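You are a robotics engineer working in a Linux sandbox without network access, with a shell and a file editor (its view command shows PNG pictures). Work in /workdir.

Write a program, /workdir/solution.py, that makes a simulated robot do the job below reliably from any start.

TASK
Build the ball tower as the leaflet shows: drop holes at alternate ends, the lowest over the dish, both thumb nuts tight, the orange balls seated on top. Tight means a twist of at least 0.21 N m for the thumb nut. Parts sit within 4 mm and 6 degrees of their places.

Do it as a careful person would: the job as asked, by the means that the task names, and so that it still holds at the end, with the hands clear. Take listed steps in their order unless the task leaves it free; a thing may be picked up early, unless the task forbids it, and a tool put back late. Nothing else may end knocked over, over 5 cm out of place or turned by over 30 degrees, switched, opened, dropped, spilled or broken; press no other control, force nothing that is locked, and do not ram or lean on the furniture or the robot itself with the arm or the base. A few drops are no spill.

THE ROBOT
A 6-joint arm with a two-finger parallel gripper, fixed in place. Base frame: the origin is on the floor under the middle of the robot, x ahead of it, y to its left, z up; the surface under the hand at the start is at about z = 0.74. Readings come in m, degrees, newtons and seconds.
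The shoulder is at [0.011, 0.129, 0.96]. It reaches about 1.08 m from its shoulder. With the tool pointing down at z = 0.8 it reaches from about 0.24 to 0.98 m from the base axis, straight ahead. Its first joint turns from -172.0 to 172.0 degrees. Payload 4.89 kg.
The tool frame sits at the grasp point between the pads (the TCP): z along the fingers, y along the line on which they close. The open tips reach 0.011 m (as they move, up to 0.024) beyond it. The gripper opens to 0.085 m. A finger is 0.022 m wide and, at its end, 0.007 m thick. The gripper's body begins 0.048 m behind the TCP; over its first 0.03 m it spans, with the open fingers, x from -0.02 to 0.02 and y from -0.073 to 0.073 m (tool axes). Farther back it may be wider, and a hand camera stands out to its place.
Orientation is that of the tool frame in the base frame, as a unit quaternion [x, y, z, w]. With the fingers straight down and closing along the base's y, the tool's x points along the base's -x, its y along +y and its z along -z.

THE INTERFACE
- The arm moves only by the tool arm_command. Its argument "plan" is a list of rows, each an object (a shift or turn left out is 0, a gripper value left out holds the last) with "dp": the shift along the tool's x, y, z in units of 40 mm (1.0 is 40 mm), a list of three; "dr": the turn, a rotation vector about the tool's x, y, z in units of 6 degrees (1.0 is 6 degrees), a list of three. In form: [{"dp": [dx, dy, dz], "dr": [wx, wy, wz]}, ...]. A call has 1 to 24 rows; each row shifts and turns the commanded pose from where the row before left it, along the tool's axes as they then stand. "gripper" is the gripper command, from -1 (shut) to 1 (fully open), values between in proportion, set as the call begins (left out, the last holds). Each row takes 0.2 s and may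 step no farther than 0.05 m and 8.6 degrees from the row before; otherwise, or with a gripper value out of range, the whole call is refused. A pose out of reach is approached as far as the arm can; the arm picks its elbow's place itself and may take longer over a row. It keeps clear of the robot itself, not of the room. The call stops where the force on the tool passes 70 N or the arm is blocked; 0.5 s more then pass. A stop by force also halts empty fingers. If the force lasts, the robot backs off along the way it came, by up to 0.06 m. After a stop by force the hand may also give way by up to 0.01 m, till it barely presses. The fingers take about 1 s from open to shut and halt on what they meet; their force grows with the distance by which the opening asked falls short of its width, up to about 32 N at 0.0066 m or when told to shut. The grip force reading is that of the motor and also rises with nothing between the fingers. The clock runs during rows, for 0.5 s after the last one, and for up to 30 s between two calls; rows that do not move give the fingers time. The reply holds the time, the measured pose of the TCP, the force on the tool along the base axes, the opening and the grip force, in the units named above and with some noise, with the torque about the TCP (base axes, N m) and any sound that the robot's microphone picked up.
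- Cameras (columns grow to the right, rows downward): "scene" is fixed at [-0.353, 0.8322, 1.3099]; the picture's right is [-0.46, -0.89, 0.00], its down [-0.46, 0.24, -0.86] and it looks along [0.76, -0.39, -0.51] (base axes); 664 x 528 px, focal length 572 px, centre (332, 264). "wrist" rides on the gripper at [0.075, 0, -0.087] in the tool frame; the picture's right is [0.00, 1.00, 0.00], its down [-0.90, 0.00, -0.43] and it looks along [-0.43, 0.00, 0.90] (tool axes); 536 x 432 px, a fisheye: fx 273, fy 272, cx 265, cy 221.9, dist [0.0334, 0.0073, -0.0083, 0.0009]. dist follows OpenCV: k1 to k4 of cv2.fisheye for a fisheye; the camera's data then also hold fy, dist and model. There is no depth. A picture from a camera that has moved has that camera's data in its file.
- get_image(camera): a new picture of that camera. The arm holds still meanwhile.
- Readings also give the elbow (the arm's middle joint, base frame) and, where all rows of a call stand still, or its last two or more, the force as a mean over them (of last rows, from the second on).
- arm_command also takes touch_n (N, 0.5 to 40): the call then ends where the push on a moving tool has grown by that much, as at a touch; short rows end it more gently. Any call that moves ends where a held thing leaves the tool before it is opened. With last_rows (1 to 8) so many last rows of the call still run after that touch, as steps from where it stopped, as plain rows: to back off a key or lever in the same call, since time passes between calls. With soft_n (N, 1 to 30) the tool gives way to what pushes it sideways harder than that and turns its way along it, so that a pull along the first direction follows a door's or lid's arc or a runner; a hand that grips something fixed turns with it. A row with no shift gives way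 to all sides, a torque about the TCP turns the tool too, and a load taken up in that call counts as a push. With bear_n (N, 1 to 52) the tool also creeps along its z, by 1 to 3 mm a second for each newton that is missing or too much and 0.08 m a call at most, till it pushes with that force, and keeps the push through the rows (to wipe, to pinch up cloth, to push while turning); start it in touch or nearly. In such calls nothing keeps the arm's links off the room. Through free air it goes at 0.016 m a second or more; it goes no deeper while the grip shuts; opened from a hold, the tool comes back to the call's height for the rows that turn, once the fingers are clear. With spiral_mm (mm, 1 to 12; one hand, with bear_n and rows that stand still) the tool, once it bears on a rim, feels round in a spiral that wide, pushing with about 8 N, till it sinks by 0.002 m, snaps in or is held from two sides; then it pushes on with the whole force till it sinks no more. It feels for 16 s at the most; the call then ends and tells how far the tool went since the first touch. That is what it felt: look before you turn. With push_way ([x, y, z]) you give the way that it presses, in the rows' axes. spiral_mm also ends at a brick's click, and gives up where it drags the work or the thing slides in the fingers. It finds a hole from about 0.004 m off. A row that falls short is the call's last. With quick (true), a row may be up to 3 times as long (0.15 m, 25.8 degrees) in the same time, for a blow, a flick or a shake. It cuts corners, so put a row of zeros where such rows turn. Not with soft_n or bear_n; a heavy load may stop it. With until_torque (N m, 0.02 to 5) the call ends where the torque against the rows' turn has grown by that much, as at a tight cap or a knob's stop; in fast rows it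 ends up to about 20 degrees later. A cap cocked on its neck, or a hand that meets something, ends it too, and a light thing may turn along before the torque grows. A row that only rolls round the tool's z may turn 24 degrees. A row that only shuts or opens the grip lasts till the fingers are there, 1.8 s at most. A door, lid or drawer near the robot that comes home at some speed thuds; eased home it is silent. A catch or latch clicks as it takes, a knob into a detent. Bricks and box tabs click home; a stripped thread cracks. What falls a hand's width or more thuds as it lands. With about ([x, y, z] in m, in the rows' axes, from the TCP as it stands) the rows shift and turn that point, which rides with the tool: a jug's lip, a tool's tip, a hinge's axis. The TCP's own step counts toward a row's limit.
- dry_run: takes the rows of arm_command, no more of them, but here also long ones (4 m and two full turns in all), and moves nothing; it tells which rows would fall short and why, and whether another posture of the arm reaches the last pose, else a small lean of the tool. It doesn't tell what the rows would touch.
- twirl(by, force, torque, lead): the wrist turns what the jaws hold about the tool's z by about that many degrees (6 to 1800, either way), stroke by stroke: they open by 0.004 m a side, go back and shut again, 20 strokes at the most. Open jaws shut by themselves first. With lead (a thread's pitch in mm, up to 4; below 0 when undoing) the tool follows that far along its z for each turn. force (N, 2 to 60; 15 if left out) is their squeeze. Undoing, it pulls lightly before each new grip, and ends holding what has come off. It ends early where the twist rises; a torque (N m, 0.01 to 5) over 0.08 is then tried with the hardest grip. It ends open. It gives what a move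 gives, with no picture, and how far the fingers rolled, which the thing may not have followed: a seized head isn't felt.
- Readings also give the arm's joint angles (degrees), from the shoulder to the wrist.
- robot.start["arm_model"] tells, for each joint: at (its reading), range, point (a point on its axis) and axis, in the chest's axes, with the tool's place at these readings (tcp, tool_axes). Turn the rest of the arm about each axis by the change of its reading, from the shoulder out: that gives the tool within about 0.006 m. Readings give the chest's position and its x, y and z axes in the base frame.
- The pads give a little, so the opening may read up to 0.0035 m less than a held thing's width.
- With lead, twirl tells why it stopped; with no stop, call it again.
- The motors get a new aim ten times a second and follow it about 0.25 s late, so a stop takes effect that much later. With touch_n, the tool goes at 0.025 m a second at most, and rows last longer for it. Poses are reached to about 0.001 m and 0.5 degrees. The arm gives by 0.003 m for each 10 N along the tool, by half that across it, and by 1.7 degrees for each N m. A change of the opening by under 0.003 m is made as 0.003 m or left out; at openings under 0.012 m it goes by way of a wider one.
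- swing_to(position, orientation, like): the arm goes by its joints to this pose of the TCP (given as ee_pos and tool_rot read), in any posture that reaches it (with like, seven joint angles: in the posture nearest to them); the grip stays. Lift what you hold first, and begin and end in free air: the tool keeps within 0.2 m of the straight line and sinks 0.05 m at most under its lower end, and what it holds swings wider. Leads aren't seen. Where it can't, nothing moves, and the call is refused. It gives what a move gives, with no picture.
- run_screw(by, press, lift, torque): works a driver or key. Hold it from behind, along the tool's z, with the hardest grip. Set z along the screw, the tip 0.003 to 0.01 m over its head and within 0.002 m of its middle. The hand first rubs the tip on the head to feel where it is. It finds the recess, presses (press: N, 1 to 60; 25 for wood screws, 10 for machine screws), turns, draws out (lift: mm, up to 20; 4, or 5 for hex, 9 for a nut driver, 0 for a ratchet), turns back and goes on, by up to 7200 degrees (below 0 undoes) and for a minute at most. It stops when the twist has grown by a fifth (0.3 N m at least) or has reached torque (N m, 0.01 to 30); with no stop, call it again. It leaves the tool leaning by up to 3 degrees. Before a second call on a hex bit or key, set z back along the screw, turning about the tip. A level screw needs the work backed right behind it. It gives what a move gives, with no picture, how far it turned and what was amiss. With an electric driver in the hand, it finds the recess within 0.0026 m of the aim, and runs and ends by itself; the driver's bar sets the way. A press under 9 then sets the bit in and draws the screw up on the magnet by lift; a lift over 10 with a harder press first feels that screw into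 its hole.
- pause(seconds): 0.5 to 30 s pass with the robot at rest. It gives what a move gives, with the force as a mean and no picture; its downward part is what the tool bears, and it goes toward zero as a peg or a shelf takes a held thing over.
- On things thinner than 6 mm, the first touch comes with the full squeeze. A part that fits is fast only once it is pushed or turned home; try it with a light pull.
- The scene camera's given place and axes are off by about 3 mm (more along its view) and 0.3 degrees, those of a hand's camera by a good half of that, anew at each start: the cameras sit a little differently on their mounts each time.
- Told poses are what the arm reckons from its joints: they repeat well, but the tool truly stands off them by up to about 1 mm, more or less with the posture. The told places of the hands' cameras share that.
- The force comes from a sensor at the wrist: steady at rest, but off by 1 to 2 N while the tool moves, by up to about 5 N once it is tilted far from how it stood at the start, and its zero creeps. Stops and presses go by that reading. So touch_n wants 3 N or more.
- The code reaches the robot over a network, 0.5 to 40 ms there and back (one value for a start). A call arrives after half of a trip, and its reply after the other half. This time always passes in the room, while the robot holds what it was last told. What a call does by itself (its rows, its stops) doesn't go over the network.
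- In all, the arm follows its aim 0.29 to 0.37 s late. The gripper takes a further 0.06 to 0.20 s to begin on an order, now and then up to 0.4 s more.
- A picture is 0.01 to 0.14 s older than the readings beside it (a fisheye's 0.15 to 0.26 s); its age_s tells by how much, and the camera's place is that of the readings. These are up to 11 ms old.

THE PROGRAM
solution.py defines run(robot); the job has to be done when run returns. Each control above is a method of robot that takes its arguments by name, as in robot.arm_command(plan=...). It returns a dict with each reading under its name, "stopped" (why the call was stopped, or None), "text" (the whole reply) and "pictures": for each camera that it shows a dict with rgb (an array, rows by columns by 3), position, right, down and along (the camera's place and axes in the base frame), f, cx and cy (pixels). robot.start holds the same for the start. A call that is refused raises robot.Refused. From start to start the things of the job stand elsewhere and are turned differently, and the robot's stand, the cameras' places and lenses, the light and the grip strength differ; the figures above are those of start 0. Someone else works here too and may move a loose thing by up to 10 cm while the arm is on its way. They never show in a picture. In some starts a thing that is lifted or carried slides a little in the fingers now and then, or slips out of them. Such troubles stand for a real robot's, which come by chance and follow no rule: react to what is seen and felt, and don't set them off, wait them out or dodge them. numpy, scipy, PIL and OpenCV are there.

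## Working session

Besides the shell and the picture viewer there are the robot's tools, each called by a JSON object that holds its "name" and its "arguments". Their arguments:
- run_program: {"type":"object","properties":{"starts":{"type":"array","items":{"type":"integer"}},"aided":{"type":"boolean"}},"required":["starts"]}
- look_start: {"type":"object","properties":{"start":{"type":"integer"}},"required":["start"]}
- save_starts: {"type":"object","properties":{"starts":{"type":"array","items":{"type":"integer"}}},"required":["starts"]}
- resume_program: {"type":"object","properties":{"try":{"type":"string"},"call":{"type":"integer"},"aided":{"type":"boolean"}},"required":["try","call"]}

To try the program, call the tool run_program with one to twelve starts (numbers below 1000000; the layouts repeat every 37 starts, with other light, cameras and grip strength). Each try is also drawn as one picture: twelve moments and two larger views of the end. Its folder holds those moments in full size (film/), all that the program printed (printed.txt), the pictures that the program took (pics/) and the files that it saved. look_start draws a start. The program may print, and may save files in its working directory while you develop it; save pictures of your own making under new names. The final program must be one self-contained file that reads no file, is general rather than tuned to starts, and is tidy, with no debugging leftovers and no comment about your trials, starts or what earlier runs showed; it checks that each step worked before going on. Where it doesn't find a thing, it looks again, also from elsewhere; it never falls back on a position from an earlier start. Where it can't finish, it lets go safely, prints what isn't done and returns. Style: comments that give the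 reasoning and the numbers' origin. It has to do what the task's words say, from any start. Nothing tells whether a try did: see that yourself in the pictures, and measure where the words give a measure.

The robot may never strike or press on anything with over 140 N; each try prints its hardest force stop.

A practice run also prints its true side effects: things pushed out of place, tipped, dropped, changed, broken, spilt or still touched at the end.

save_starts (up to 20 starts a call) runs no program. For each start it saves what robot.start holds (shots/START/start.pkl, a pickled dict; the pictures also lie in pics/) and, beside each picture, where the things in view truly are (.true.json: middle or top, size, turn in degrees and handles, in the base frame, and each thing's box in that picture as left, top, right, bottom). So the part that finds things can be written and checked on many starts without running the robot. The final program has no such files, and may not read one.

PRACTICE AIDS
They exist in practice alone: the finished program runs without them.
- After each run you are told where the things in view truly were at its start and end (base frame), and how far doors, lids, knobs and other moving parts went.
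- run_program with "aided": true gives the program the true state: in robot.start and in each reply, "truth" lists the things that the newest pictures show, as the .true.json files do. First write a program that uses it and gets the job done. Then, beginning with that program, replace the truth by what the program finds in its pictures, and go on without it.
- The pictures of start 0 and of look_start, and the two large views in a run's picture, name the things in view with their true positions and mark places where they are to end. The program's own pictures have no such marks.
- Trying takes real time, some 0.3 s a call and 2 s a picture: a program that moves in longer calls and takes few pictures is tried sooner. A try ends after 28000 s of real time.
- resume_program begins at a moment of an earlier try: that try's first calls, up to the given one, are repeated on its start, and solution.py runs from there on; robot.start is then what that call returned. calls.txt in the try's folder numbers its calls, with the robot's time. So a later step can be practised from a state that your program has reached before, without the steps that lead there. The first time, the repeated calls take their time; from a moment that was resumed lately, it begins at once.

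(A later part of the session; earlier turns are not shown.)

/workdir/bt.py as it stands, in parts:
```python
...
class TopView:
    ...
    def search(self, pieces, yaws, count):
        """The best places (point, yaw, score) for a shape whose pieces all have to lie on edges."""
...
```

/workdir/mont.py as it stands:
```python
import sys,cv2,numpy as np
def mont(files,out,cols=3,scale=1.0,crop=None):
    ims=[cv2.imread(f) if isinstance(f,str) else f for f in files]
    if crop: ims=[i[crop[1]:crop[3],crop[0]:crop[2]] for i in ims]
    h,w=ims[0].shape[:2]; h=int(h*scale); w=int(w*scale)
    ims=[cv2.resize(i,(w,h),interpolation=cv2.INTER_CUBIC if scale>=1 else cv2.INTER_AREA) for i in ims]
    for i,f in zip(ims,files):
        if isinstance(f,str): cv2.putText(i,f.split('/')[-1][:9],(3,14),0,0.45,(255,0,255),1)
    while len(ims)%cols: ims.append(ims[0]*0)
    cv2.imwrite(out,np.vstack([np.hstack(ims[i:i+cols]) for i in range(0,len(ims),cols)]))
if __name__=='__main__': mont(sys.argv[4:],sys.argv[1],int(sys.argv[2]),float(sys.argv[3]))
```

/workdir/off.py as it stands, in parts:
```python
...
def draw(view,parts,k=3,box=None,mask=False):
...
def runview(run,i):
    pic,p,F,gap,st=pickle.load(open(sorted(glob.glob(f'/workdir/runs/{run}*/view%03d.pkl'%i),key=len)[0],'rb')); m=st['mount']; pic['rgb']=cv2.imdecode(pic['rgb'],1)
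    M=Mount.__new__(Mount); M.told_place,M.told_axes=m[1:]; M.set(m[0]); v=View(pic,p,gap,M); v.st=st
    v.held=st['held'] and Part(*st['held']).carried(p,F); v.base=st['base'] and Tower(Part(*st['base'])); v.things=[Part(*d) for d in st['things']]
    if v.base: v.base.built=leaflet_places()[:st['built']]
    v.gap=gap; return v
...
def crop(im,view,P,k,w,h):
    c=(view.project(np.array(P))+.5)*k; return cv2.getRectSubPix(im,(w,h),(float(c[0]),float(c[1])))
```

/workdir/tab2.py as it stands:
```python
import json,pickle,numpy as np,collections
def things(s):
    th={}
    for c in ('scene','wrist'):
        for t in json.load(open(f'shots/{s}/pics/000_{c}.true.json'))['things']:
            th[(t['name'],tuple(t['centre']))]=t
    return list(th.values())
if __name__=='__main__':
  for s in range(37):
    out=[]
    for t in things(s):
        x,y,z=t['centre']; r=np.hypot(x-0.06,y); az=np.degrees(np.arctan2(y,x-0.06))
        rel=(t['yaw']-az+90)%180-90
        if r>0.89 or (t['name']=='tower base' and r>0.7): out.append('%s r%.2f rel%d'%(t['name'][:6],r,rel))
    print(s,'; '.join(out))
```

View /workdir/runs/051_start108/film.png

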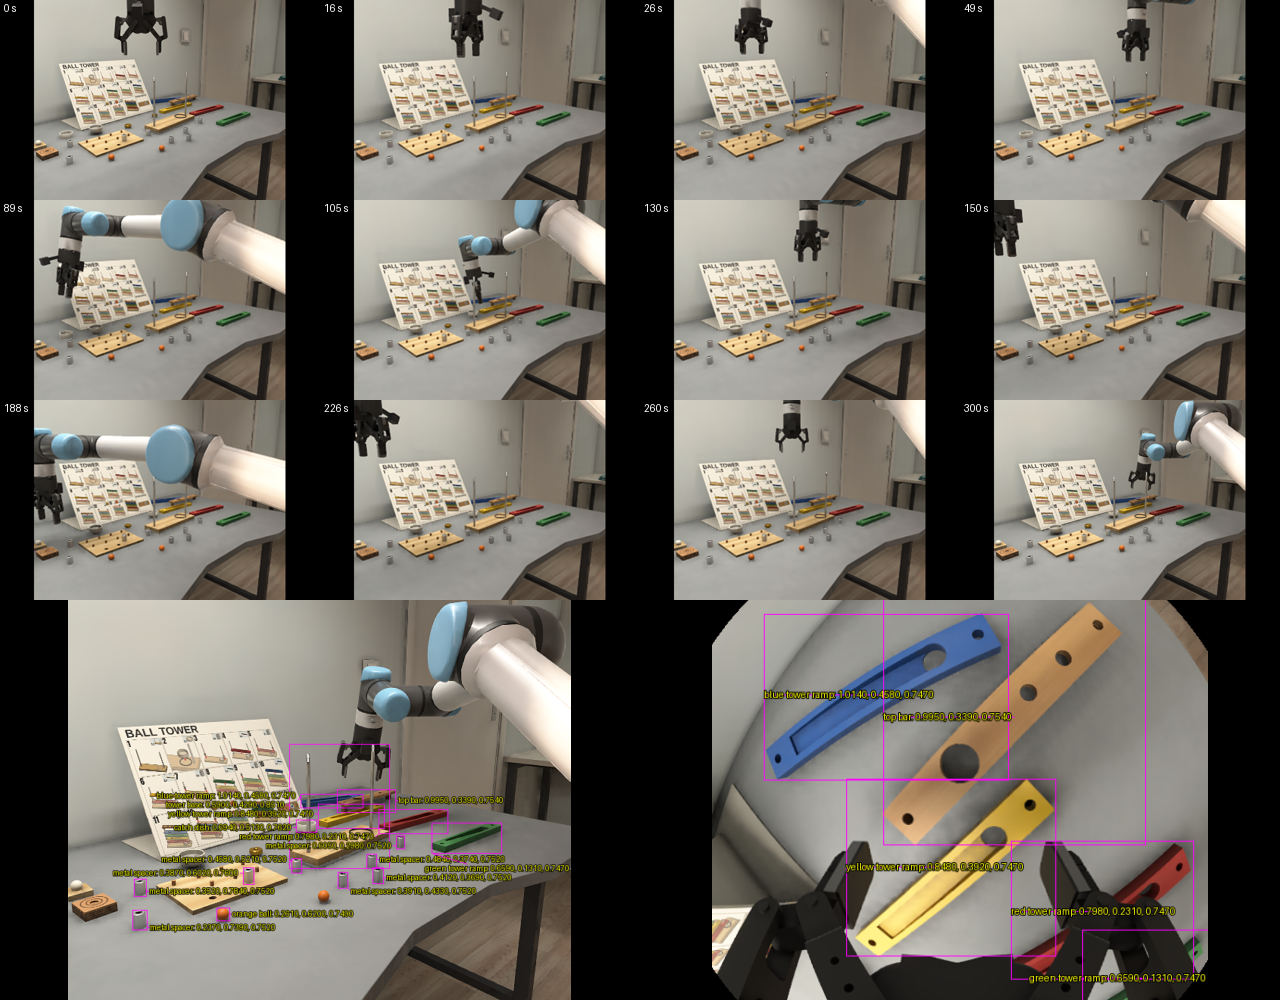

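```bash
cd /workdir && cat off.py | head -120; cat t/o2.py
```

```text
import pickle,glob
from bt import *
from tab2 import things
from mont import mont
np.set_printoptions(precision=2,suppress=True,linewidth=200)
KIND={'tow':'base','cat':'dish','met':'spacer','red':'ramp','yel':'ramp','gre':'ramp','blu':'ramp','top':'bar','ora':'ball'}
def truth_parts(s):
    out=[]
    for t in things(s%37):
        k=KIND[t['name'][:3]]; c=np.array(t['centre'])
        if t['tilt']>45: continue
        z=TABLE if t['foot_top_z'][0]<0.743 else t['foot_top_z'][0]
        out.append(Part(k,[c[0],c[1],z],turn([0,0,t['yaw']]),t['name'].split()[0] if k=='ramp' else k))
    return out
def loadviews(s,run='008'):
    log,t=pickle.load(open(f'runs/{run}_start{s}/log.pkl','rb')); mount=Mount(); V=[]
    for tag,pic,p,F,gap in log:
        v=View(pic,p,gap,mount); v.tag=tag; V.append(v)
    return V,mount,t
def draw(view,parts,k=3,box=None,mask=False):
    im=view.data['rgb'][:,:,::-1].copy()
    if mask: im[view.free==0]=im[view.free==0]//2+np.array([90,0,60],np.uint8)
    im=cv2.resize(im,None,fx=k,fy=k,interpolation=cv2.INTER_CUBIC)
    for p in parts:
        rows=p.outline((view.eye-p.origin)@p.frame)
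        for u in view.project(p.at(rows[:,:3])): cv2.circle(im,tuple(np.int32((u+.5)*k*8-4)),8,(255,255,0),-1,cv2.LINE_AA,3)
    if box is not None:
        c=(view.project(np.array(box[0]))+.5)*k; im=cv2.getRectSubPix(im,(box[1],box[2]),(float(c[0]),float(c[1])))
    return im
def near_views(part,V,maxang=40):
    out=[]
    for v in V:
        d=v.eye-part.origin
        if np.degrees(np.arctan2(np.hypot(*d[:2]),d[2]))<maxang and v.shows(v.project(part.origin)): out.append(v)
    return out
def calviews(s,tags='sb'):
    V,mount,_=loadviews(s); mount.set(pickle.load(open('/tmp/mounts.pkl','rb'))[s])
    return [v for v in V if v.tag in tags]
def fitdims(make,x0,items,scale,reaches=(4,2.5,2,1.5,1.5,1.5,1.5)):
    """make(x)-> outline fn; items: (part, views); parts refit on the table"""
    x=np.array(x0,float); parts=[Part('tmp',p.origin,p.frame) for p,_ in items]; n=len(x)
    for reach in reaches:
        N=np.eye(n+3*len(parts))*.3; R=np.zeros(len(N)); ms=[]
        for i,(p,(_,W)) in enumerate(zip(parts,items)):
            idx=np.r_[:n,n+3*i:n+3*i+3]
            for v in W:
                def px(xx,pp):
                    return v.project(pp.at(make(xx)((v.eye-p.origin)@p.frame)[:,:3]))
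                OUTLINES['tmp']=make(x); rows=make(x)((v.eye-p.origin)@p.frame)
                e=find_edges(p,v,reach)
                if not len(e[0]): continue
                sel=[np.argmin(np.linalg.norm(rows[:,:3]-q,axis=1)) for q in e[0]]
                p0=px(x,p); cols=[px(x+1e-3*scale*d,p) for d in np.eye(n)]+[px(x,p.moved(1e-3*w)) for w in ON_TABLE]
                if any(c.shape!=p0.shape for c in cols): continue
                w=edge_weights(e,reach); J=np.column_stack([np.sum((c-p0)[sel]*e[1],1)/1e-3 for c in cols])*w[:,None]; r=np.sum((p0[sel]-e[2])*e[1],1)*w
                N[np.ix_(idx,idx)]+=J.T@J; R[idx]+=J.T@r
        d=-np.linalg.solve(N,R); x+=d[:n]*scale; parts=[p.moved(d[n+3*i:n+3*i+3]@ON_TABLE) for i,p in enumerate(parts)]
    OUTLINES['tmp']=make(x)
    return x,parts,np.array([match(p,W) for p,(_,W) in zip(parts,items)])
def surveys():
    out={}
    for f in sorted(glob.glob('/workdir/runs/0[14][12]_start*/log.pkl')): out[int(f.split('start')[1].split('/')[0])]=f
    return out
def rawviews(f):
    log,_=pickle.load(open(f,'rb')); mount=Mount(log[0][1],log[0][2],log[0][3]); V=[]
    for tag,pic,p,F,gap in log:
        v=View(pic,p,gap,mount); v.tag=tag; V.append(v)
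    return V,mount
def report(s,F):
    T=things(s%37)
    def ok(p):
        t=min(T,key=lambda t:np.hypot(*(p.centre-t['centre'])[:2])); d=np.hypot(*(p.centre-t['centre'])[:2])
        if d>.005: return '?' if p.kind not in('board','leaflet','funnel','nut') else ''
        if p.kind in BOXES and abs(wrap(p.yaw-t['yaw']))>3 or p.kind=='ramp' and p.name not in t['name'] or p.kind in ROUND and abs(p.centre[2]-t['centre'][2])>.002: return '!'
        return ''
    return ' '.join('%s%s%s%d'%(p.name[:3],'L'*int(p.lying),ok(p),100*p.match) for p in F)
def found(f):
    mount,L=pickle.load(open(f.replace('log.pkl','found.pkl'),'rb')); F=[]
    for k,o,fr,n,m in L: F.append(Part(k,o,fr,n)); F[-1].match=m
    return mount,F

def allsurveys():
    S=surveys(); S.update({s:f'/workdir/runs/008_start{s}/log.pkl' for s in (0,5,8,9,12,13,16,30)}); return S
def survey_data(s):
    f=allsurveys()[s]; V,mount=rawviews(f); m,F=found(f); mount.set(m); return [v for v in V if v.tag in 'sb'],F
def runview(run,i):
    pic,p,F,gap,st=pickle.load(open(sorted(glob.glob(f'/workdir/runs/{run}*/view%03d.pkl'%i),key=len)[0],'rb')); m=st['mount']; pic['rgb']=cv2.imdecode(pic['rgb'],1)
    M=Mount.__new__(Mount); M.told_place,M.told_axes=m[1:]; M.set(m[0]); v=View(pic,p,gap,M); v.st=st
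    v.held=st['held'] and Part(*st['held']).carried(p,F); v.base=st['base'] and Tower(Part(*st['base'])); v.things=[Part(*d) for d in st['things']]
    if v.base: v.base.built=leaflet_places()[:st['built']]
    v.gap=gap; return v
def dots(im,view,P,k,col=(0,255,255)):
    for u in view.project(np.reshape(P,(-1,3))): cv2.circle(im,tuple(np.int32((u+.5)*k*8-4)),8,col,-1,cv2.LINE_AA,3)
def crop(im,view,P,k,w,h):
    c=(view.project(np.array(P))+.5)*k; return cv2.getRectSubPix(im,(w,h),(float(c[0]),float(c[1])))
import sys; sys.path.insert(0,'/workdir')
from off import *
def heldshots(run,idx,k=3,w=380,h=380,outline=True):
    ims=[]
    for i in idx:
        v=runview(run,i); P=v.tcp+.02*v.frame[:,2]
        im=crop(draw(v,[v.held] if v.held and outline else [],k),v,P,k,w,h); cv2.putText(im,str(i),(5,20),0,.7,(255,0,255),2); ims.append(im)
    return ims
if __name__=='__main__':
    ims=heldshots(sys.argv[1],eval(sys.argv[2]),outline=len(sys.argv)<4); mont(ims,'v/a.png',5)
```

```bash
cd /workdir && cat src/d_find.py
```

```text
# --------------------------------------------------------------------------------------
# Finding things in a set of pictures
# --------------------------------------------------------------------------------------

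def floor_under(points, supports):
    """The height that a thing over these points rests at: the table's, or the top of a flat support."""
    floor = np.full(points.shape[:-1], TABLE)
    for support in supports:
        over = np.all(np.abs((points - support.origin) @ support.frame)[..., :2] < np.array(BOXES[support.kind][:2]) / 2, -1)
        floor = np.maximum(floor, over * (support.origin[2] + support.height))
    return floor


class TopView:
    """Pictures blended into a map of what is at one height over table and supports: colours, and edges' directions."""

    def __init__(self, views, height, cell=0.0015, supports=()):
        self.height, self.cell, self.supports = height, cell, supports
        # Each picture serves for a square about the place that it is aimed at.
        aims = np.array([view.eye + (view.eye[2] - height) * view.axes[:, 2] * [0.7, 0.7, 0] for view in views])
        spans = np.array([[min(0.36, 1.5 * (view.eye[2] - height))] for view in views])
        self.corner = np.min(aims - spans, 0)[:2]
        size = self.index(np.max(aims + spans, 0)) + 2
        self.colour, self.edges = np.zeros((*size, 3), np.float32), np.zeros(size, np.complex64)
        self.weight = np.full(size, 1e-9, np.float32)
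        for view, first, last in zip(views, self.index(aims - spans), self.index(aims + spans)):
            window = np.s_[first[0]:last[0], first[1]:last[1]]
            points = self.place(np.moveaxis(np.mgrid[window], 0, -1))
            pixels = view.project(points)
            colour = view.colours(pixels)
            # Steep sights count most: they show the least of the things' sides.
            slant = np.sum((points - view.eye)[..., :2] ** 2, -1) / (view.eye[2] - height) ** 2
            weight = cv2.blur(cv2.erode(np.float32(view.shows(pixels)), np.ones((13, 13))), (9, 9))
            weight *= np.exp(-slant / 0.15 - 4 * view.glare[view.index(pixels)])
            level = np.log(cv2.GaussianBlur(colour, (0, 0), 0.7) + 20)
            # Squaring the gradient makes an edge the same whichever side is the brighter.
            square = np.mean((np.gradient(level, axis=0) + 1j * np.gradient(level, axis=1)) ** 2, 2)
            steep = np.sqrt(np.abs(square)) + 1e-9
            self.edges[window] += weight * square / steep ** 2 * np.clip((steep - 0.012) / 0.035, 0, 1)
            self.colour[window] += weight[..., None] * colour
            self.weight[window] += weight
        self.edges /= self.weight
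        self.colour /= self.weight[..., None]

    def index(self, points):
        return np.int32((points[..., :2] - self.corner) / self.cell + 0.5)

    def place(self, index):
        points = np.insert(self.corner + index * self.cell, 2, self.height, axis=-1)
        points[..., 2] += floor_under(points, self.supports) - TABLE
        return points

    def search(self, pieces, yaws, count):
        """The best places (point, yaw, score) for a shape whose pieces all have to lie on edges."""
        reach = max(np.hypot(rows[:, 0], rows[:, 1]).max() for rows in pieces)
        shrink = 3 if reach > 0.05 else 1
        field = ndimage.gaussian_filter(self.edges, 0.6 * shrink)[::shrink, ::shrink]
        (height, width), cell = field.shape, self.cell * shrink
        margin = int(reach / cell) + 2
        real, imaginary = np.pad(field.real, margin), np.pad(field.imag, margin)
        best, best_yaw = np.zeros(field.shape, np.float32), np.zeros(field.shape)
        for yaw in yaws:
            score, spin = 1.0, turn([0, 0, yaw]).T
            for rows in pieces:
                total = np.zeros(field.shape, np.float32)
                for (i, j, _), (x, y, _) in zip(np.int32(rows[:, :3] @ spin / cell + margin + 0.5), rows[:, 3:6] @ spin):
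                    window = np.s_[i:i + height, j:j + width]
                    total += cv2.addWeighted(real[window], y * y - x * x, imaginary[window], -2 * x * y, 0)
                score = score * np.maximum(total / len(rows), 0.02)
            best_yaw[score > best] = yaw
            best = np.maximum(best, score)
        best **= 1 / len(pieces)
        peaks = np.argwhere((best == ndimage.maximum_filter(best, 9)) & (best > 0.1))
        peaks = peaks[np.argsort(-best[tuple(peaks.T)])[:count]]
        return [(self.place(peak * shrink), best_yaw[tuple(peak)], best[tuple(peak)]) for peak in peaks]

    def table_colour(self):
        """Most of what is plain and right under the camera is table."""
        return np.median(self.colour[(self.weight > 0.3 * self.weight.max()) & (np.abs(self.edges) < 0.05)], 0)


def box_pieces(size):
    x, y = size[0] / 2, size[1] / 2
    return [segment([-x, y, 0], [x, y, 0], 14), segment([-x, -y, 0], [x, -y, 0], 14),
            np.vstack([segment([end, -y, 0], [end, y, 0], 4) for end in (-x, x)])]


def ring_pieces(radius):
    return [arc(0 * UP, radius, 8, EDGE, middle, 120) for middle in (0, 120, 240)]


def steepest(views, point, count=3):
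    """The views that show a point best: from nearly above, and without glare."""
    showing = [view for view in views if view.shows(view.project(point))]
    return sorted(showing, key=lambda view: 0.3 * view.glare[view.index(view.project(point))] - unit(view.eye - point)[2])[:count]


def colours_at(part, places, views):
    pixels = [view.project(part.at(places)) for view in views]
    return [colour for view, own in zip(views, pixels) for colour in view.colours(own[None])[0][view.shows(own)]]


def tint(part, places, views, white):
    """Hue (degrees), saturation and brightness, against the table's, of places on a part."""
    colour = np.median(colours_at(part, places, views) or [white], 0) / white
    return cv2.cvtColor(np.float32(colour)[None, None], cv2.COLOR_RGB2HSV)[0, 0]


def spot(x, z, radius):
    return arc([x, 0, z], radius, 12)[:, :3]


def fit_streak(part, views):
    """Fits a lying spacer. It mirrors the grey table, so it shows only by the gleam along its back."""
    groups = [segment([x, 0, 0], [x + 0.008, 0, 0], 4) for x in (-0.012, -0.004, 0.004)]
    groups += [segment([-0.012, y, 0], [0.012, y, 0], 4) for y in (-0.009, 0.009)]
    groups += [segment([x, -0.003, 0], [x, 0.003, 0], 4) for x in (-0.015, 0.015)]
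    groups += [arc(0 * UP, 0.023, 4, EDGE, middle, 60) for middle in range(0, 360, 60)]
    places = np.vstack(groups)
    centre, yaw = part.centre, bearing(part.frame[:, 2])
    for step, turn_step in ((0.002, 6), (0.0007, 2)):
        poses = np.array(list(itertools.product(range(-3, 4), repeat=3))) * [step, step, turn_step] + [*centre[:2], yaw]
        points = (np.insert(poses[:, :2], 2, centre[2] + 0.007, axis=1)[:, None]
                  + places[:, :1] * heading(poses[:, 2:]) + places[:, 1:2] * heading(poses[:, 2:] + 90))
        # In the blue channel the wooden tray, too, is darker than the gleam.
        level = np.log(np.stack([view.colours(view.project(points))[..., 2] for view in views]) + 10)
        level = level.reshape(len(views), len(poses), -1, 4).mean(-1)
        contrast = level[..., :3].min(-1) - level[..., 3:].max(-1)
        best = np.argmax((contrast + 2 * (level[..., :3].mean(-1) - level[..., 3:7].mean(-1))).mean(0))
        centre[:2], yaw = poses[best, :2], poses[best, 2]
    result = resting("spacer", centre, yaw, 90, part.floor)
    result.match = np.mean(np.clip(contrast[:, best] / 0.25, -1, 1))
    return result


def refit(part, views):
    """The part as these views show it, if it lies within a few pixels of where it was thought to."""
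    if part.rolled:
        return fit_streak(part, views)
    return fit(part, views, reaches=(16, 12, 8, 6, 4, 2.5) if part.kind == "leaflet" else (8, 5, 3, 2, 1.5, 1.5))


def fit_propped(part, views):
    """Fits a part that may have come to lie partly on others. That is less likely, so it counts for less."""
    if part.kind in BOXES:
        lifts = [(0.015, 0, 0), (0.009, 0, 4), (0.009, 0, -4), (0.019, 0, 9), (0.019, 0, -9), (0.009, 18, 0), (0.009, -18, 0)]
    else:
        lifts = [(0.008, 0, 0)] + [(0.006, *20 * heading(way)[:2]) for way in range(0, 360, 90)]
    axes = turn([0, 0, part.yaw]).T
    freedom = block_diag(np.diag([0.02, 0.02, 0.006]), np.diag([6.0, 6.0, 10.0]) @ axes)
    best = max((fit(part.moved(np.append(rise * UP, np.array([roll, pitch, 0]) @ axes)), views, freedom, (8, 5, 3, 2, 1.5, 1.5))
                for rise, roll, pitch in lifts), key=lambda part: part.match)
    best.match = (best.match - 0.1) * (best.floor > TABLE - 0.004)
    return best


def best_first(parts):
    return sorted(parts, key=lambda part: -part.match)


def looks_right(part, views, white):
    """Whether the colours, too, are those of this kind. Names a ramp after its hue."""
    if part.kind == "ramp":
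        hue, saturation, _ = tint(part, spot(0.093, part.height / 2, 0.004), views, white)
        part.name = min(RAMPS, key=lambda name: abs(wrap(hue - RAMPS[name])))
        return saturation > 0.12
    if part.kind == "ball":
        hue, saturation, _ = tint(part, spot(0, part.height / 2, 0.004), views, white)
        return 10 < hue < 42 and saturation > 0.15 + tint(part, spot(0, 0, 0.016), views, white)[1]
    if part.kind == "leaflet":
        # Its print tells it from the wall behind the table.
        colours = colours_at(part, arc([0, 0.12, 0], 0.1, 100)[:, :3] @ turn([LEAFLET_SLOPE, 0, 0]).T, views)
        return part.match > 0.62 and len(colours) > 30 and np.mean(np.abs(np.diff(colours, axis=0)) / white) > 0.035
    if part.rolled:
        return tint(part, segment(0 * UP, part.height * UP, 12)[:, :3], views, white)[1] < 0.25
    if part.kind == "nut" and part.lying:
        hue, saturation, _ = tint(part, spot(0, part.band[2], 0.01), views, white)
        return 25 < hue < 75 and saturation > 0.2
    if part.kind in ("spacer", "nut"):
        bore, face = (tint(part, spot(0, part.height, radius), views, white) for radius in (0.001, 0.0068))
        return bore[2] < 0.75 * face[2] and (part.kind == "nut" or face[1] < 0.25)
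    if part.kind in ("dish", "funnel"):
        return tint(part, spot(0, part.height, 0.02), views, white)[1] < 0.25
    # Pale wood burns out to white in strong light, so it goes by its outline alone.
    return part.match > 0.55 or part.lying


def guesses(kind, tilt, low, high, count):
    """Rough poses for a kind at this tilt, from the top views at the low things' level and at the high ones'.
    Each is a list of the poses that look alike from above."""
    if kind == "leaflet":
        foot = [segment([x, 0, 0], [x + 0.14, 0, 0], 8) for x in (-0.21, -0.07, 0.07)]
        return [[Part(kind, [*point[:2], TABLE] + along * heading(yaw), turn([0, 0, yaw + 180 * (heading(yaw + 90) @ point < 0)]))
                 for along in (0, 0.022, -0.022)] for point, yaw, _ in low.search(foot, np.arange(0, 180, 2), 14)]
    if kind == "spacer" and tilt:
        return [[resting(kind, point, yaw, 90)] for point, yaw, _ in low.search(box_pieces((0.023, 0.009)), np.arange(0, 180, 15), 120)]
    model = resting(kind, 0 * UP, 0, tilt, 0)
    width, thickness, _ = model.band
    across, tall = np.abs(model.frame[1:, 1:]) @ [width, thickness] if kind in BOXES else (width, thickness)
    top = high if model.waist[2] + tall / 2 > 0.02 else low
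    if kind in BOXES:
        # A groove or a shadow may have been taken for a side, so the guess is also tried a little beside.
        return [[resting(kind, point + aside * heading(yaw + 90), yaw + flip, tilt) for flip in (0, 180) for aside in (0, 0.007, -0.007)]
                for point, yaw, _ in top.search(box_pieces((BOXES[kind][0], across)), np.arange(0, 180, 3), count + 6)]
    if tilt % 180:
        rows = placed(model.outline((UP - model.origin) @ model.frame), model.origin, model.frame)
        pieces, yaws = [third[::3] for third in np.array_split(rows[np.argsort(bearing(rows.T))], 3)], np.arange(0, 360, 20)
    else:
        pieces, yaws = ring_pieces(width / 2) + (ring_pieces(0.0044) if kind in ("spacer", "nut") else []), [0]
    places = top.search(pieces, yaws, 2 * count + 14)
    if kind == "spacer":
        # On a tray that glares, only the bore shows from above.
        places += top.search(ring_pieces(0.0044), yaws, 60)
    return [[resting(kind, point, yaw, tilt)] for point, yaw, _ in places]


def find(wanted, views, known, agreeing=3, supports=(), fallen=False):
    """Finds up to so many things of each kind, apart from the known ones, best first.

    A find has to match in that many views at once, which rules out the leaflet's drawings.
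    Round things are looked for on the table, on the parts' tray and on the supports.
    Fallen things may lie in any way; such finds are less sure, and want a closer look.
    """
    low, high = (TopView(views, TABLE + height, supports=supports) for height in (0.012, 0.025))
    white, found = low.table_colour(), []

    def taken(part):
        return any(other.solid().distance(part.centre) < 0.004 or part.kind == "ramp" and other.name == part.name
                   for other in known + found if other.kind != "board")

    def set_down(part):
        if part.kind in ROUND:
            trays = [other for other in known + found if other.kind == "board"]
            rise = floor_under(part.centre, [*supports, *trays]) - TABLE
            # A ball lies in one of the tray's holes.
            part.origin[2] += rise - 0.0022 * (part.kind == "ball" and rise > 0)
        return part

    def seen_in(part):
        return steepest(views, part.centre, 6 if part.kind == "leaflet" else agreeing)

    for kind in sorted(wanted, key=["leaflet", "base", "board", "ramp", "bar", "funnel", "dish", "nut", "ball", "spacer"].index):
        missing = wanted[kind]
        # A lying spacer's match is of another sort, so the standing ones are taken first.
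        for tilts in [(0,), (90,)] if kind == "spacer" else [TILTS[kind] if fallen else (0,)]:
            places = [list(map(set_down, poses)) for tilt in tilts if missing for poses in guesses(kind, tilt, low, high, missing)]
            fitted = best_first(best_first(refit(pose, seen_in(pose)) for pose in poses)[0]
                                for poses in places if seen_in(poses[0]) and not taken(poses[0]))
            if fallen and kind in BOXES:
                fitted = best_first(fitted + [fit_propped(part, seen_in(part)) for part in fitted[:4] if part.match < 0.65])
            for part in fitted:
                if missing and part.match > (0.35 if fallen else 0.52) and looks_right(part, seen_in(part), white) and not taken(part):
                    found.append(part)
                    missing -= 1
    return found


def find_tower(tower, views):
    """The tower as these pictures show it: where it was, else wherever the long sides of its top level show."""
    def fitted(guess, reaches=(8, 5, 3, 2, 1.5, 1.5)):
        return fit(guess, steepest(views, guess.centre, 4), reaches=reaches)

    if fitted(tower).match > 0.55:
        return fitted(tower)
    sides = box_pieces(BOXES["ramp" if tower.stack > tower.height else "base"])[:2]
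    # Spacers and nuts hide the level's ends, so many places along it are tried.
    rough = [fitted(tower.moved(np.array([*(point - tower.origin + along * heading(yaw) + aside * heading(yaw + 90))[:2],
                                          0, 0, 0, wrap(2 * (yaw - tower.yaw)) / 2])), (8, 4, 2))
             for point, yaw, _ in TopView(views, TABLE + tower.stack).search(sides, np.arange(0, 180, 2), 5)
             for along in np.linspace(-0.05, 0.05, 9) for aside in (0, 0.006, -0.006)]
    return best_first(map(fitted, [tower] + best_first(rough)[:5]))[0]


def identify(guess, views):
    """Tries all the ways in which a fallen part may lie on close-ups of it, and gives the best."""
    if guess.kind == "ball":
        return fit(guess, views, 0.02 * np.eye(3, 6), (14, 10, 7, 4, 2.5, 1.5, 1.5))
    floor = TABLE if guess.kind in BOXES else guess.floor
    poses = [resting(guess.kind, guess.waist, guess.yaw + yaw, tilt, floor, guess.name) for tilt in TILTS[guess.kind]
             for yaw in ((0, 180) if guess.kind in BOXES else range(0, 360, 45) if tilt % 180 else (0,))]
    fitted = best_first(fit(pose, views, reaches=(14, 10, 7, 4, 2.5, 1.5, 1.5)) for pose in [guess] + poses)
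    return best_first(fitted + [fit_propped(part, views) for part in fitted[:4]])[0]
```

```bash
cd /workdir && cat > t/q1.py <<'E'
import sys; sys.path.insert(0,'/workdir')
from off import *
# usage: q1.py RUN "[views]" "x,y,z" [k]
run=sys.argv[1]; P=np.array(eval(sys.argv[3])); k=float(sys.argv[4]) if len(sys.argv)>4 else 1.5
ims=[]
for i in eval(sys.argv[2]):
    v=runview(run,i); im=crop(draw(v,[],k),v,P,k,400,400); cv2.putText(im,str(i),(5,20),0,.7,(255,0,255),2); ims.append(im)
mont(ims,'v/a.png',4)
E
python3 t/q1.py 051_start108 "[36,37,38,39]" "0.694,0.513,0.755" 1.6
```

```text
(no output)
```

View /workdir/v/a.png

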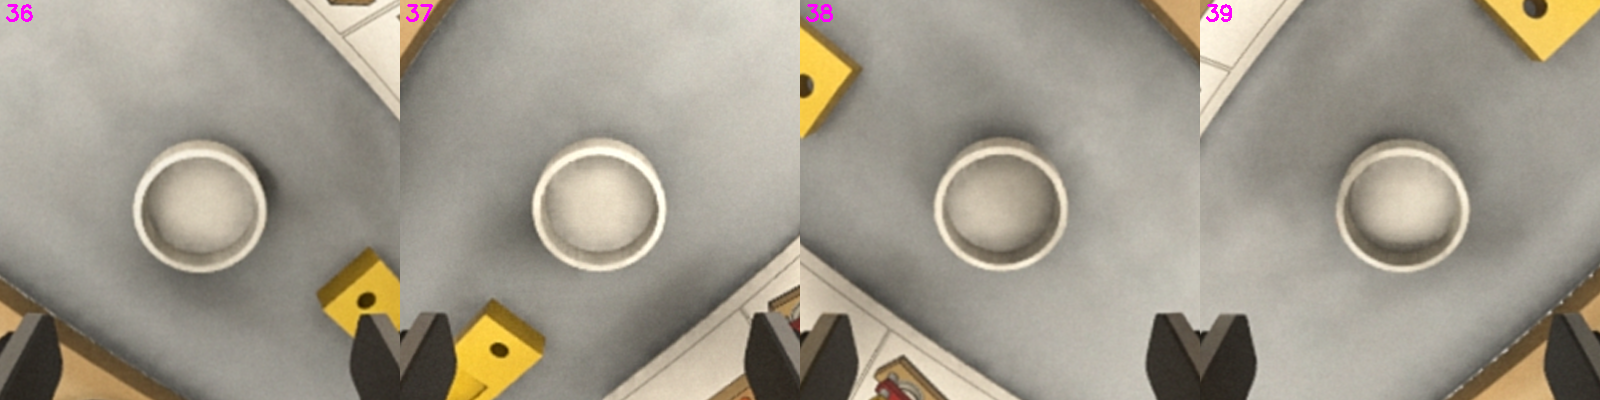

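```bash
cd /workdir && grep -n "take nut" -A3 runs/051_start97/printed.txt | sed 's/  */ /g' | cut -c1-400 | tail -12; python3 - <<'E'
from off import *
for i in (194,195,196,197):
    v=runview('051_start97',i); print(i,v.tcp*1000,[(p.kind,p.centre*1000) for p in v.things], v.held and v.held.centre*1000)
E
python3 t/q1.py 051_start97 "[195,196]" "0.3,0.7,0.755" 1; ls runs/051_start97/film
```

```text
99:take nut 0 [20. 0.] 0.67 [-1.4 0.37] gap 27.2 19.3 held 0.28 [-0. -0.2 0.01] [-0.03 0.02 -0.01] put -0.4 | t1500 c725 v190
100:take nut 0 [0. 0.] 0.6 [0.97 0.34] gap 26.9 21.7 held 0.69 [ 0.26 -0.18 -0.01] [-0.06 0.07 -0. ] held 0.64 [ 0.01 -0.1 0.07] [-0.14 -0.07 0. ] sight 0.86 [ 0.51 -0.14] 0.73 settle 1 [0.28 0.15] 0.0 
101- down -0.25 [-0.32 -0.31 0.09] False 
102- twirl 1060.0 4.02 None 
103- twirl 900.0 1.12 None 
--
106:take nut 0 [10. 0.] 0.56 [-0.45 0.29] gap 27.5 20.3 held 0.47 [-0.08 -0.16 0.53] [ 0.04 -0.09 0.01] low 362 163 LOST at [0.33 0.69 0.83] Trying again, since the nut is not in the fingers.
107-MISHAP | t1721 c758 v196
108-[heard: thud] tower (0.7302824581107884, array([-0.61, -0.36, 0. ])) missing nut 1 [(array([348.93, 973.74, 754. ]), 90, 0.55, 0), (array([ 300.48, 1016.21, 754. ]), 90, 0.53, 0), (array([299.72, 930.27, 750.15]), 42, 0.52, 0)] | t1756 c777 v203
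109-inspect nut [348.93 973.74 754. ] 90 0.55 4 -> (array([346.07, 973.62, 750.15]), 42, 0.31) | t1782 c787 v207
194 [ 572.2  531.4 1015. ] [('leaflet', array([652.91, 768.37, 743.  ])), ('board', array([479.45, 641.36, 744.  ])), ('funnel', array([630.86, 711.94, 754.  ])), ('nut', array([686.58, 619.64, 747.  ])), ('ball', array([412.33, 640.71, 755.3 ])), ('ball', array([446.78, 607.37, 755.3 ]))] None
195 [689.9 621.  827.5] [('leaflet', array([652.91, 768.37, 743.  ])), ('board', array([479.45, 641.36, 744.  ])), ('funnel', array([630.86, 711.94, 754.  ])), ('nut', array([686.58, 619.64, 747.  ])), ('ball', array([412.33, 640.71, 755.3 ])), ('ball', array([446.78, 607.37, 755.3 ]))] None
196 [689.6 620.4 826.6] [('leaflet', array([652.91, 768.37, 743.  ])), ('board', array([479.45, 641.36, 744.  ])), ('funnel', array([630.86, 711.94, 754.  ])), ('ball', array([412.33, 640.71, 755.3 ])), ('ball', array([446.78, 607.37, 755.3 ]))] [686.71 620.3  806.71]
197 [ 632.1  439.6 1025.6] [('leaflet', array([652.91, 768.37, 743.  ])), ('board', array([479.45, 641.36, 744.  ])), ('funnel', array([630.86, 711.94, 754.  ])), ('ball', array([412.33, 640.71, 755.3 ])), ('ball', array([446.78, 607.37, 755.3 ]))] None
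00_0s.png
01_57s.png
02_134s.png
03_192s.png
04_304s.png
05_481s.png
06_738s.png
07_964s.png
08_1190s.png
09_1388s.png
10_1788s.png
11_2118s.png
```

View /workdir/runs/051_start97/film.png

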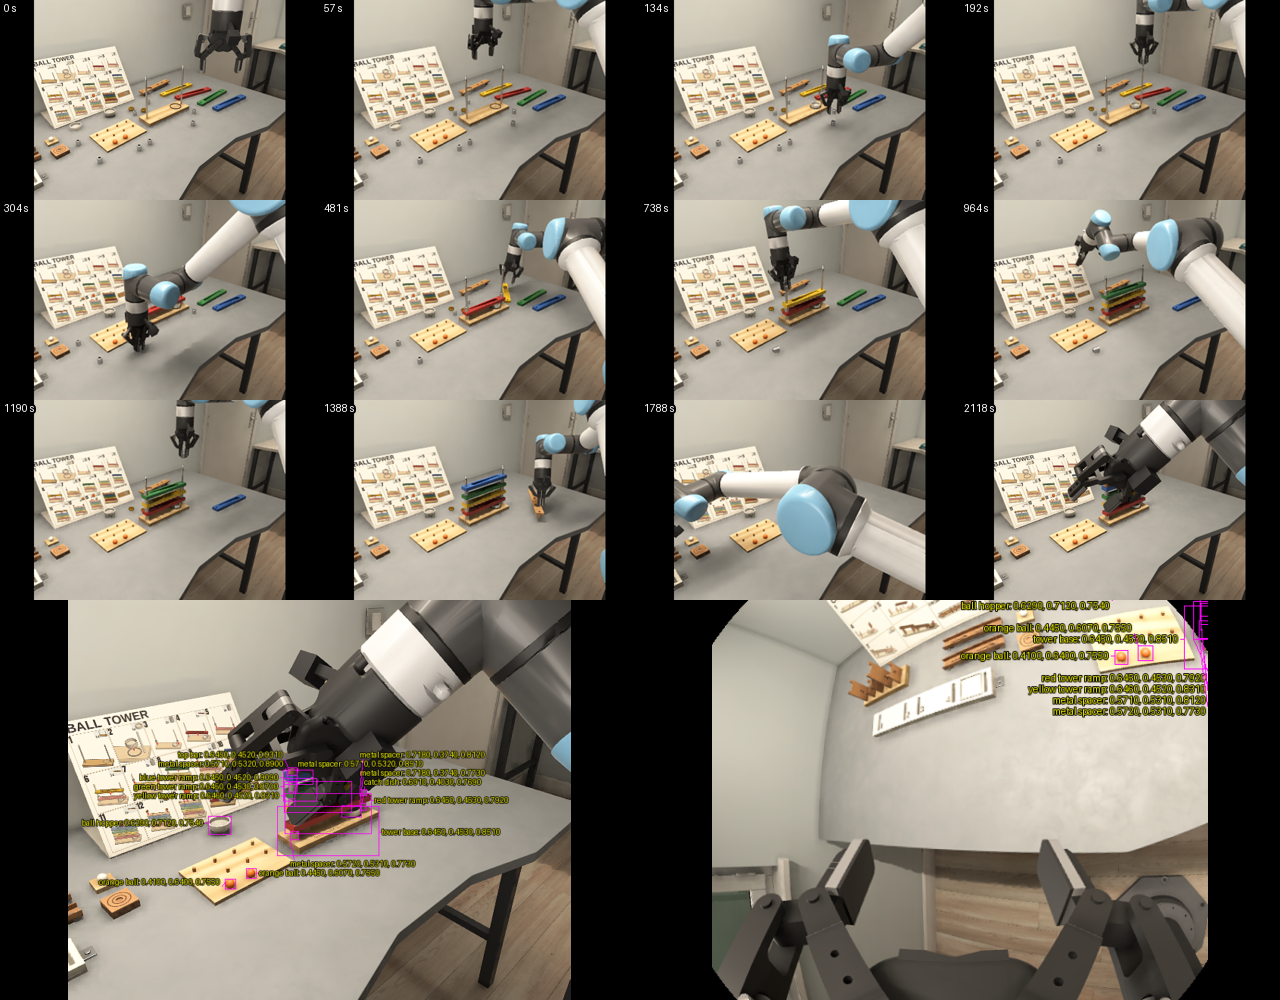

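```bash
cd /workdir && for d in runs/05[01]_*; do echo "== $d"; python3 - $d <<'E'
import sys,re
t=open(sys.argv[1]+'/printed.txt').read(); t=re.sub(r' +',' ',t)
for m in re.finditer(r'Trying again, since ([^\n]*)',t):
    a=t.rfind('take ',0,m.start()); seg=t[a:m.start()]
    nxt=re.search(r'inspect (\w+) .*?-> (.*?) \|',t[m.end():m.end()+1500])
    print('  ',seg.split(' [')[0],'|',*re.findall(r'low \d+ \d+|LOST at \[[^\]]*\]|thud',seg),'|',m.group(1)[:45],'|',nxt and re.sub('array','',nxt.group(0))[8:110])
E
done
```

```text
== runs/050_start13
   take spacer 0 | | the spacer is not where it was. | spacer [ 479.73 -186.88 752. ] 0 0.88 4 -> None |
   take bar 0 | LOST at [ 0.41 -0.81 0.82] | the bar is not in the fingers. | bar [ 450.76 -836.45 754. ] 180 0.82 4 -> (([ 450.67, -836.39, 754. ]), 180, 0.7) |
== runs/050_start51
   take spacer 0 | low 369 124 | the spacer is not to be seen in its place. | spacer [567.75 288.76 891. ] 0 0.79 4 -> (([567.97, 288.67, 891. ]), 0, 0.53) |
   take spacer 0 | | the spacer is not where it was. | None
== runs/050_start52
   take yellow 0 | LOST at [0.92 0.33 0.83] | the yellow is not in the fingers. | yellow [914.9 325.53 747.5 ] 0 0.87 4 -> (([915.09, 325.5 , 747.5 ]), 0, 0.76) |
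== runs/050_start54
   take yellow 0 | LOST at [0.53 0.19 0.83] | the yellow is not in the fingers. | yellow [536.49 188.95 747.5 ] 180 0.87 4 -> (([536.38, 189.08, 747.5 ]), 0, 0.78) |
   take blue 0 | low 249 163 thud LOST at [0.54 0.31 1.02] | the blue is not in the fingers. | blue [545.39 317.28 747.5 ] 0 0.89 4 -> (([545.31, 317.34, 747.5 ]), 0, 0.83) |
== runs/050_start55
   take dish 0 | | the dish is not where it was. | dish [272.36 805.75 748. ] 0 0.95 4 -> (([272.44, 805.78, 748. ]), 0, 0.6) |
== runs/050_start56
   take spacer 0 | | the spacer is not where it was. | spacer [133.09 699.66 752. ] 0 0.83 4 -> (([132.87, 699.84, 752. ]), 0, 0.64) |
== runs/050_start57
== runs/050_start58
   take spacer 0 | low 274 120 LOST at [0.46 0.35 0.83] | the spacer is not in the fingers. | spacer [426.92 318.54 749. ] 90 0.9230735 4 -> (([426.22, 318.54, 749. ]), 90, 0.71) |
   take bar 0 | LOST at [0.9 0.47 0.99] | the bar is not in the fingers. | bar [970.52 419.28 758. ] 90 0.77 4 -> (([970.69, 419.38, 758. ]), 90, 0.55) |
   take bar 180 | LOST at [0.64 0.24 0.82] | the bar is not in the fingers. | bar [728.99 251.35 754. ] 180 0.86 3 -> (([728.87, 251.15, 754. ]), 180, 0.73) |
== runs/051_start100
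== runs/051_start101
   take spacer 0 | LOST at [0.55 0.31 0.83] | the spacer is not in the fingers. | spacer [632.41 341.45 752. ] 0 0.84 4 -> (([632.18, 341.79, 752. ]), 0, 0.65) |
   take red 0 | | the red does not go in. | None
== runs/051_start102
== runs/051_start104
== runs/051_start108
   take dish 0 | low 450 125 LOST at [0.72 0.48 0.83] | the dish is not in the fingers. | nut [270.74 812.41 754. ] 90 0.5 4 -> (([274.39, 815.84, 754. ]), 90, 0.27) |
== runs/051_start78
   take spacer 0 | low 348 126 LOST at [0.36 0.52 0.83] | the spacer is not in the fingers. | spacer [280.57 570.22 749. ] 90 0.9736474 3 -> (([279.87, 570.92, 749. ]), 90, 0.68) |
   take spacer 0 | low 512 125 LOST at [0.51 0.42 0.83] | the spacer is not in the fingers. | spacer [455.07 529.76 752. ] 0 0.88 4 -> (([455.3 , 529.96, 752. ]), 0, 0.52) |
== runs/051_start96
== runs/051_start97
   take yellow 0 | | the fingers came down on something beside the | yellow [930.71 386.64 747.5 ] 0 0.84 4 -> (([929.49, 387.01, 748.88]), 1, 0.77) |
   take spacer 0 | low 202 130 thud LOST at [0.57 0.53 1.06] | the spacer is not in the fingers. | None
   take blue 0 | low 113 232 thud LOST at [0.71 0.21 1.06] | the blue is not in the fingers. | blue [697.82 199.37 747.5 ] 180 0.88 4 -> (([697.27, 199.91, 747.5 ]), 0, 0.83) |
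   take nut 0 | low 362 163 LOST at [0.33 0.69 0.83] | the nut is not in the fingers. | nut [348.93 973.74 754. ] 90 0.55 4 -> (([346.07, 973.62, 750.15]), 42, 0.31) |
```

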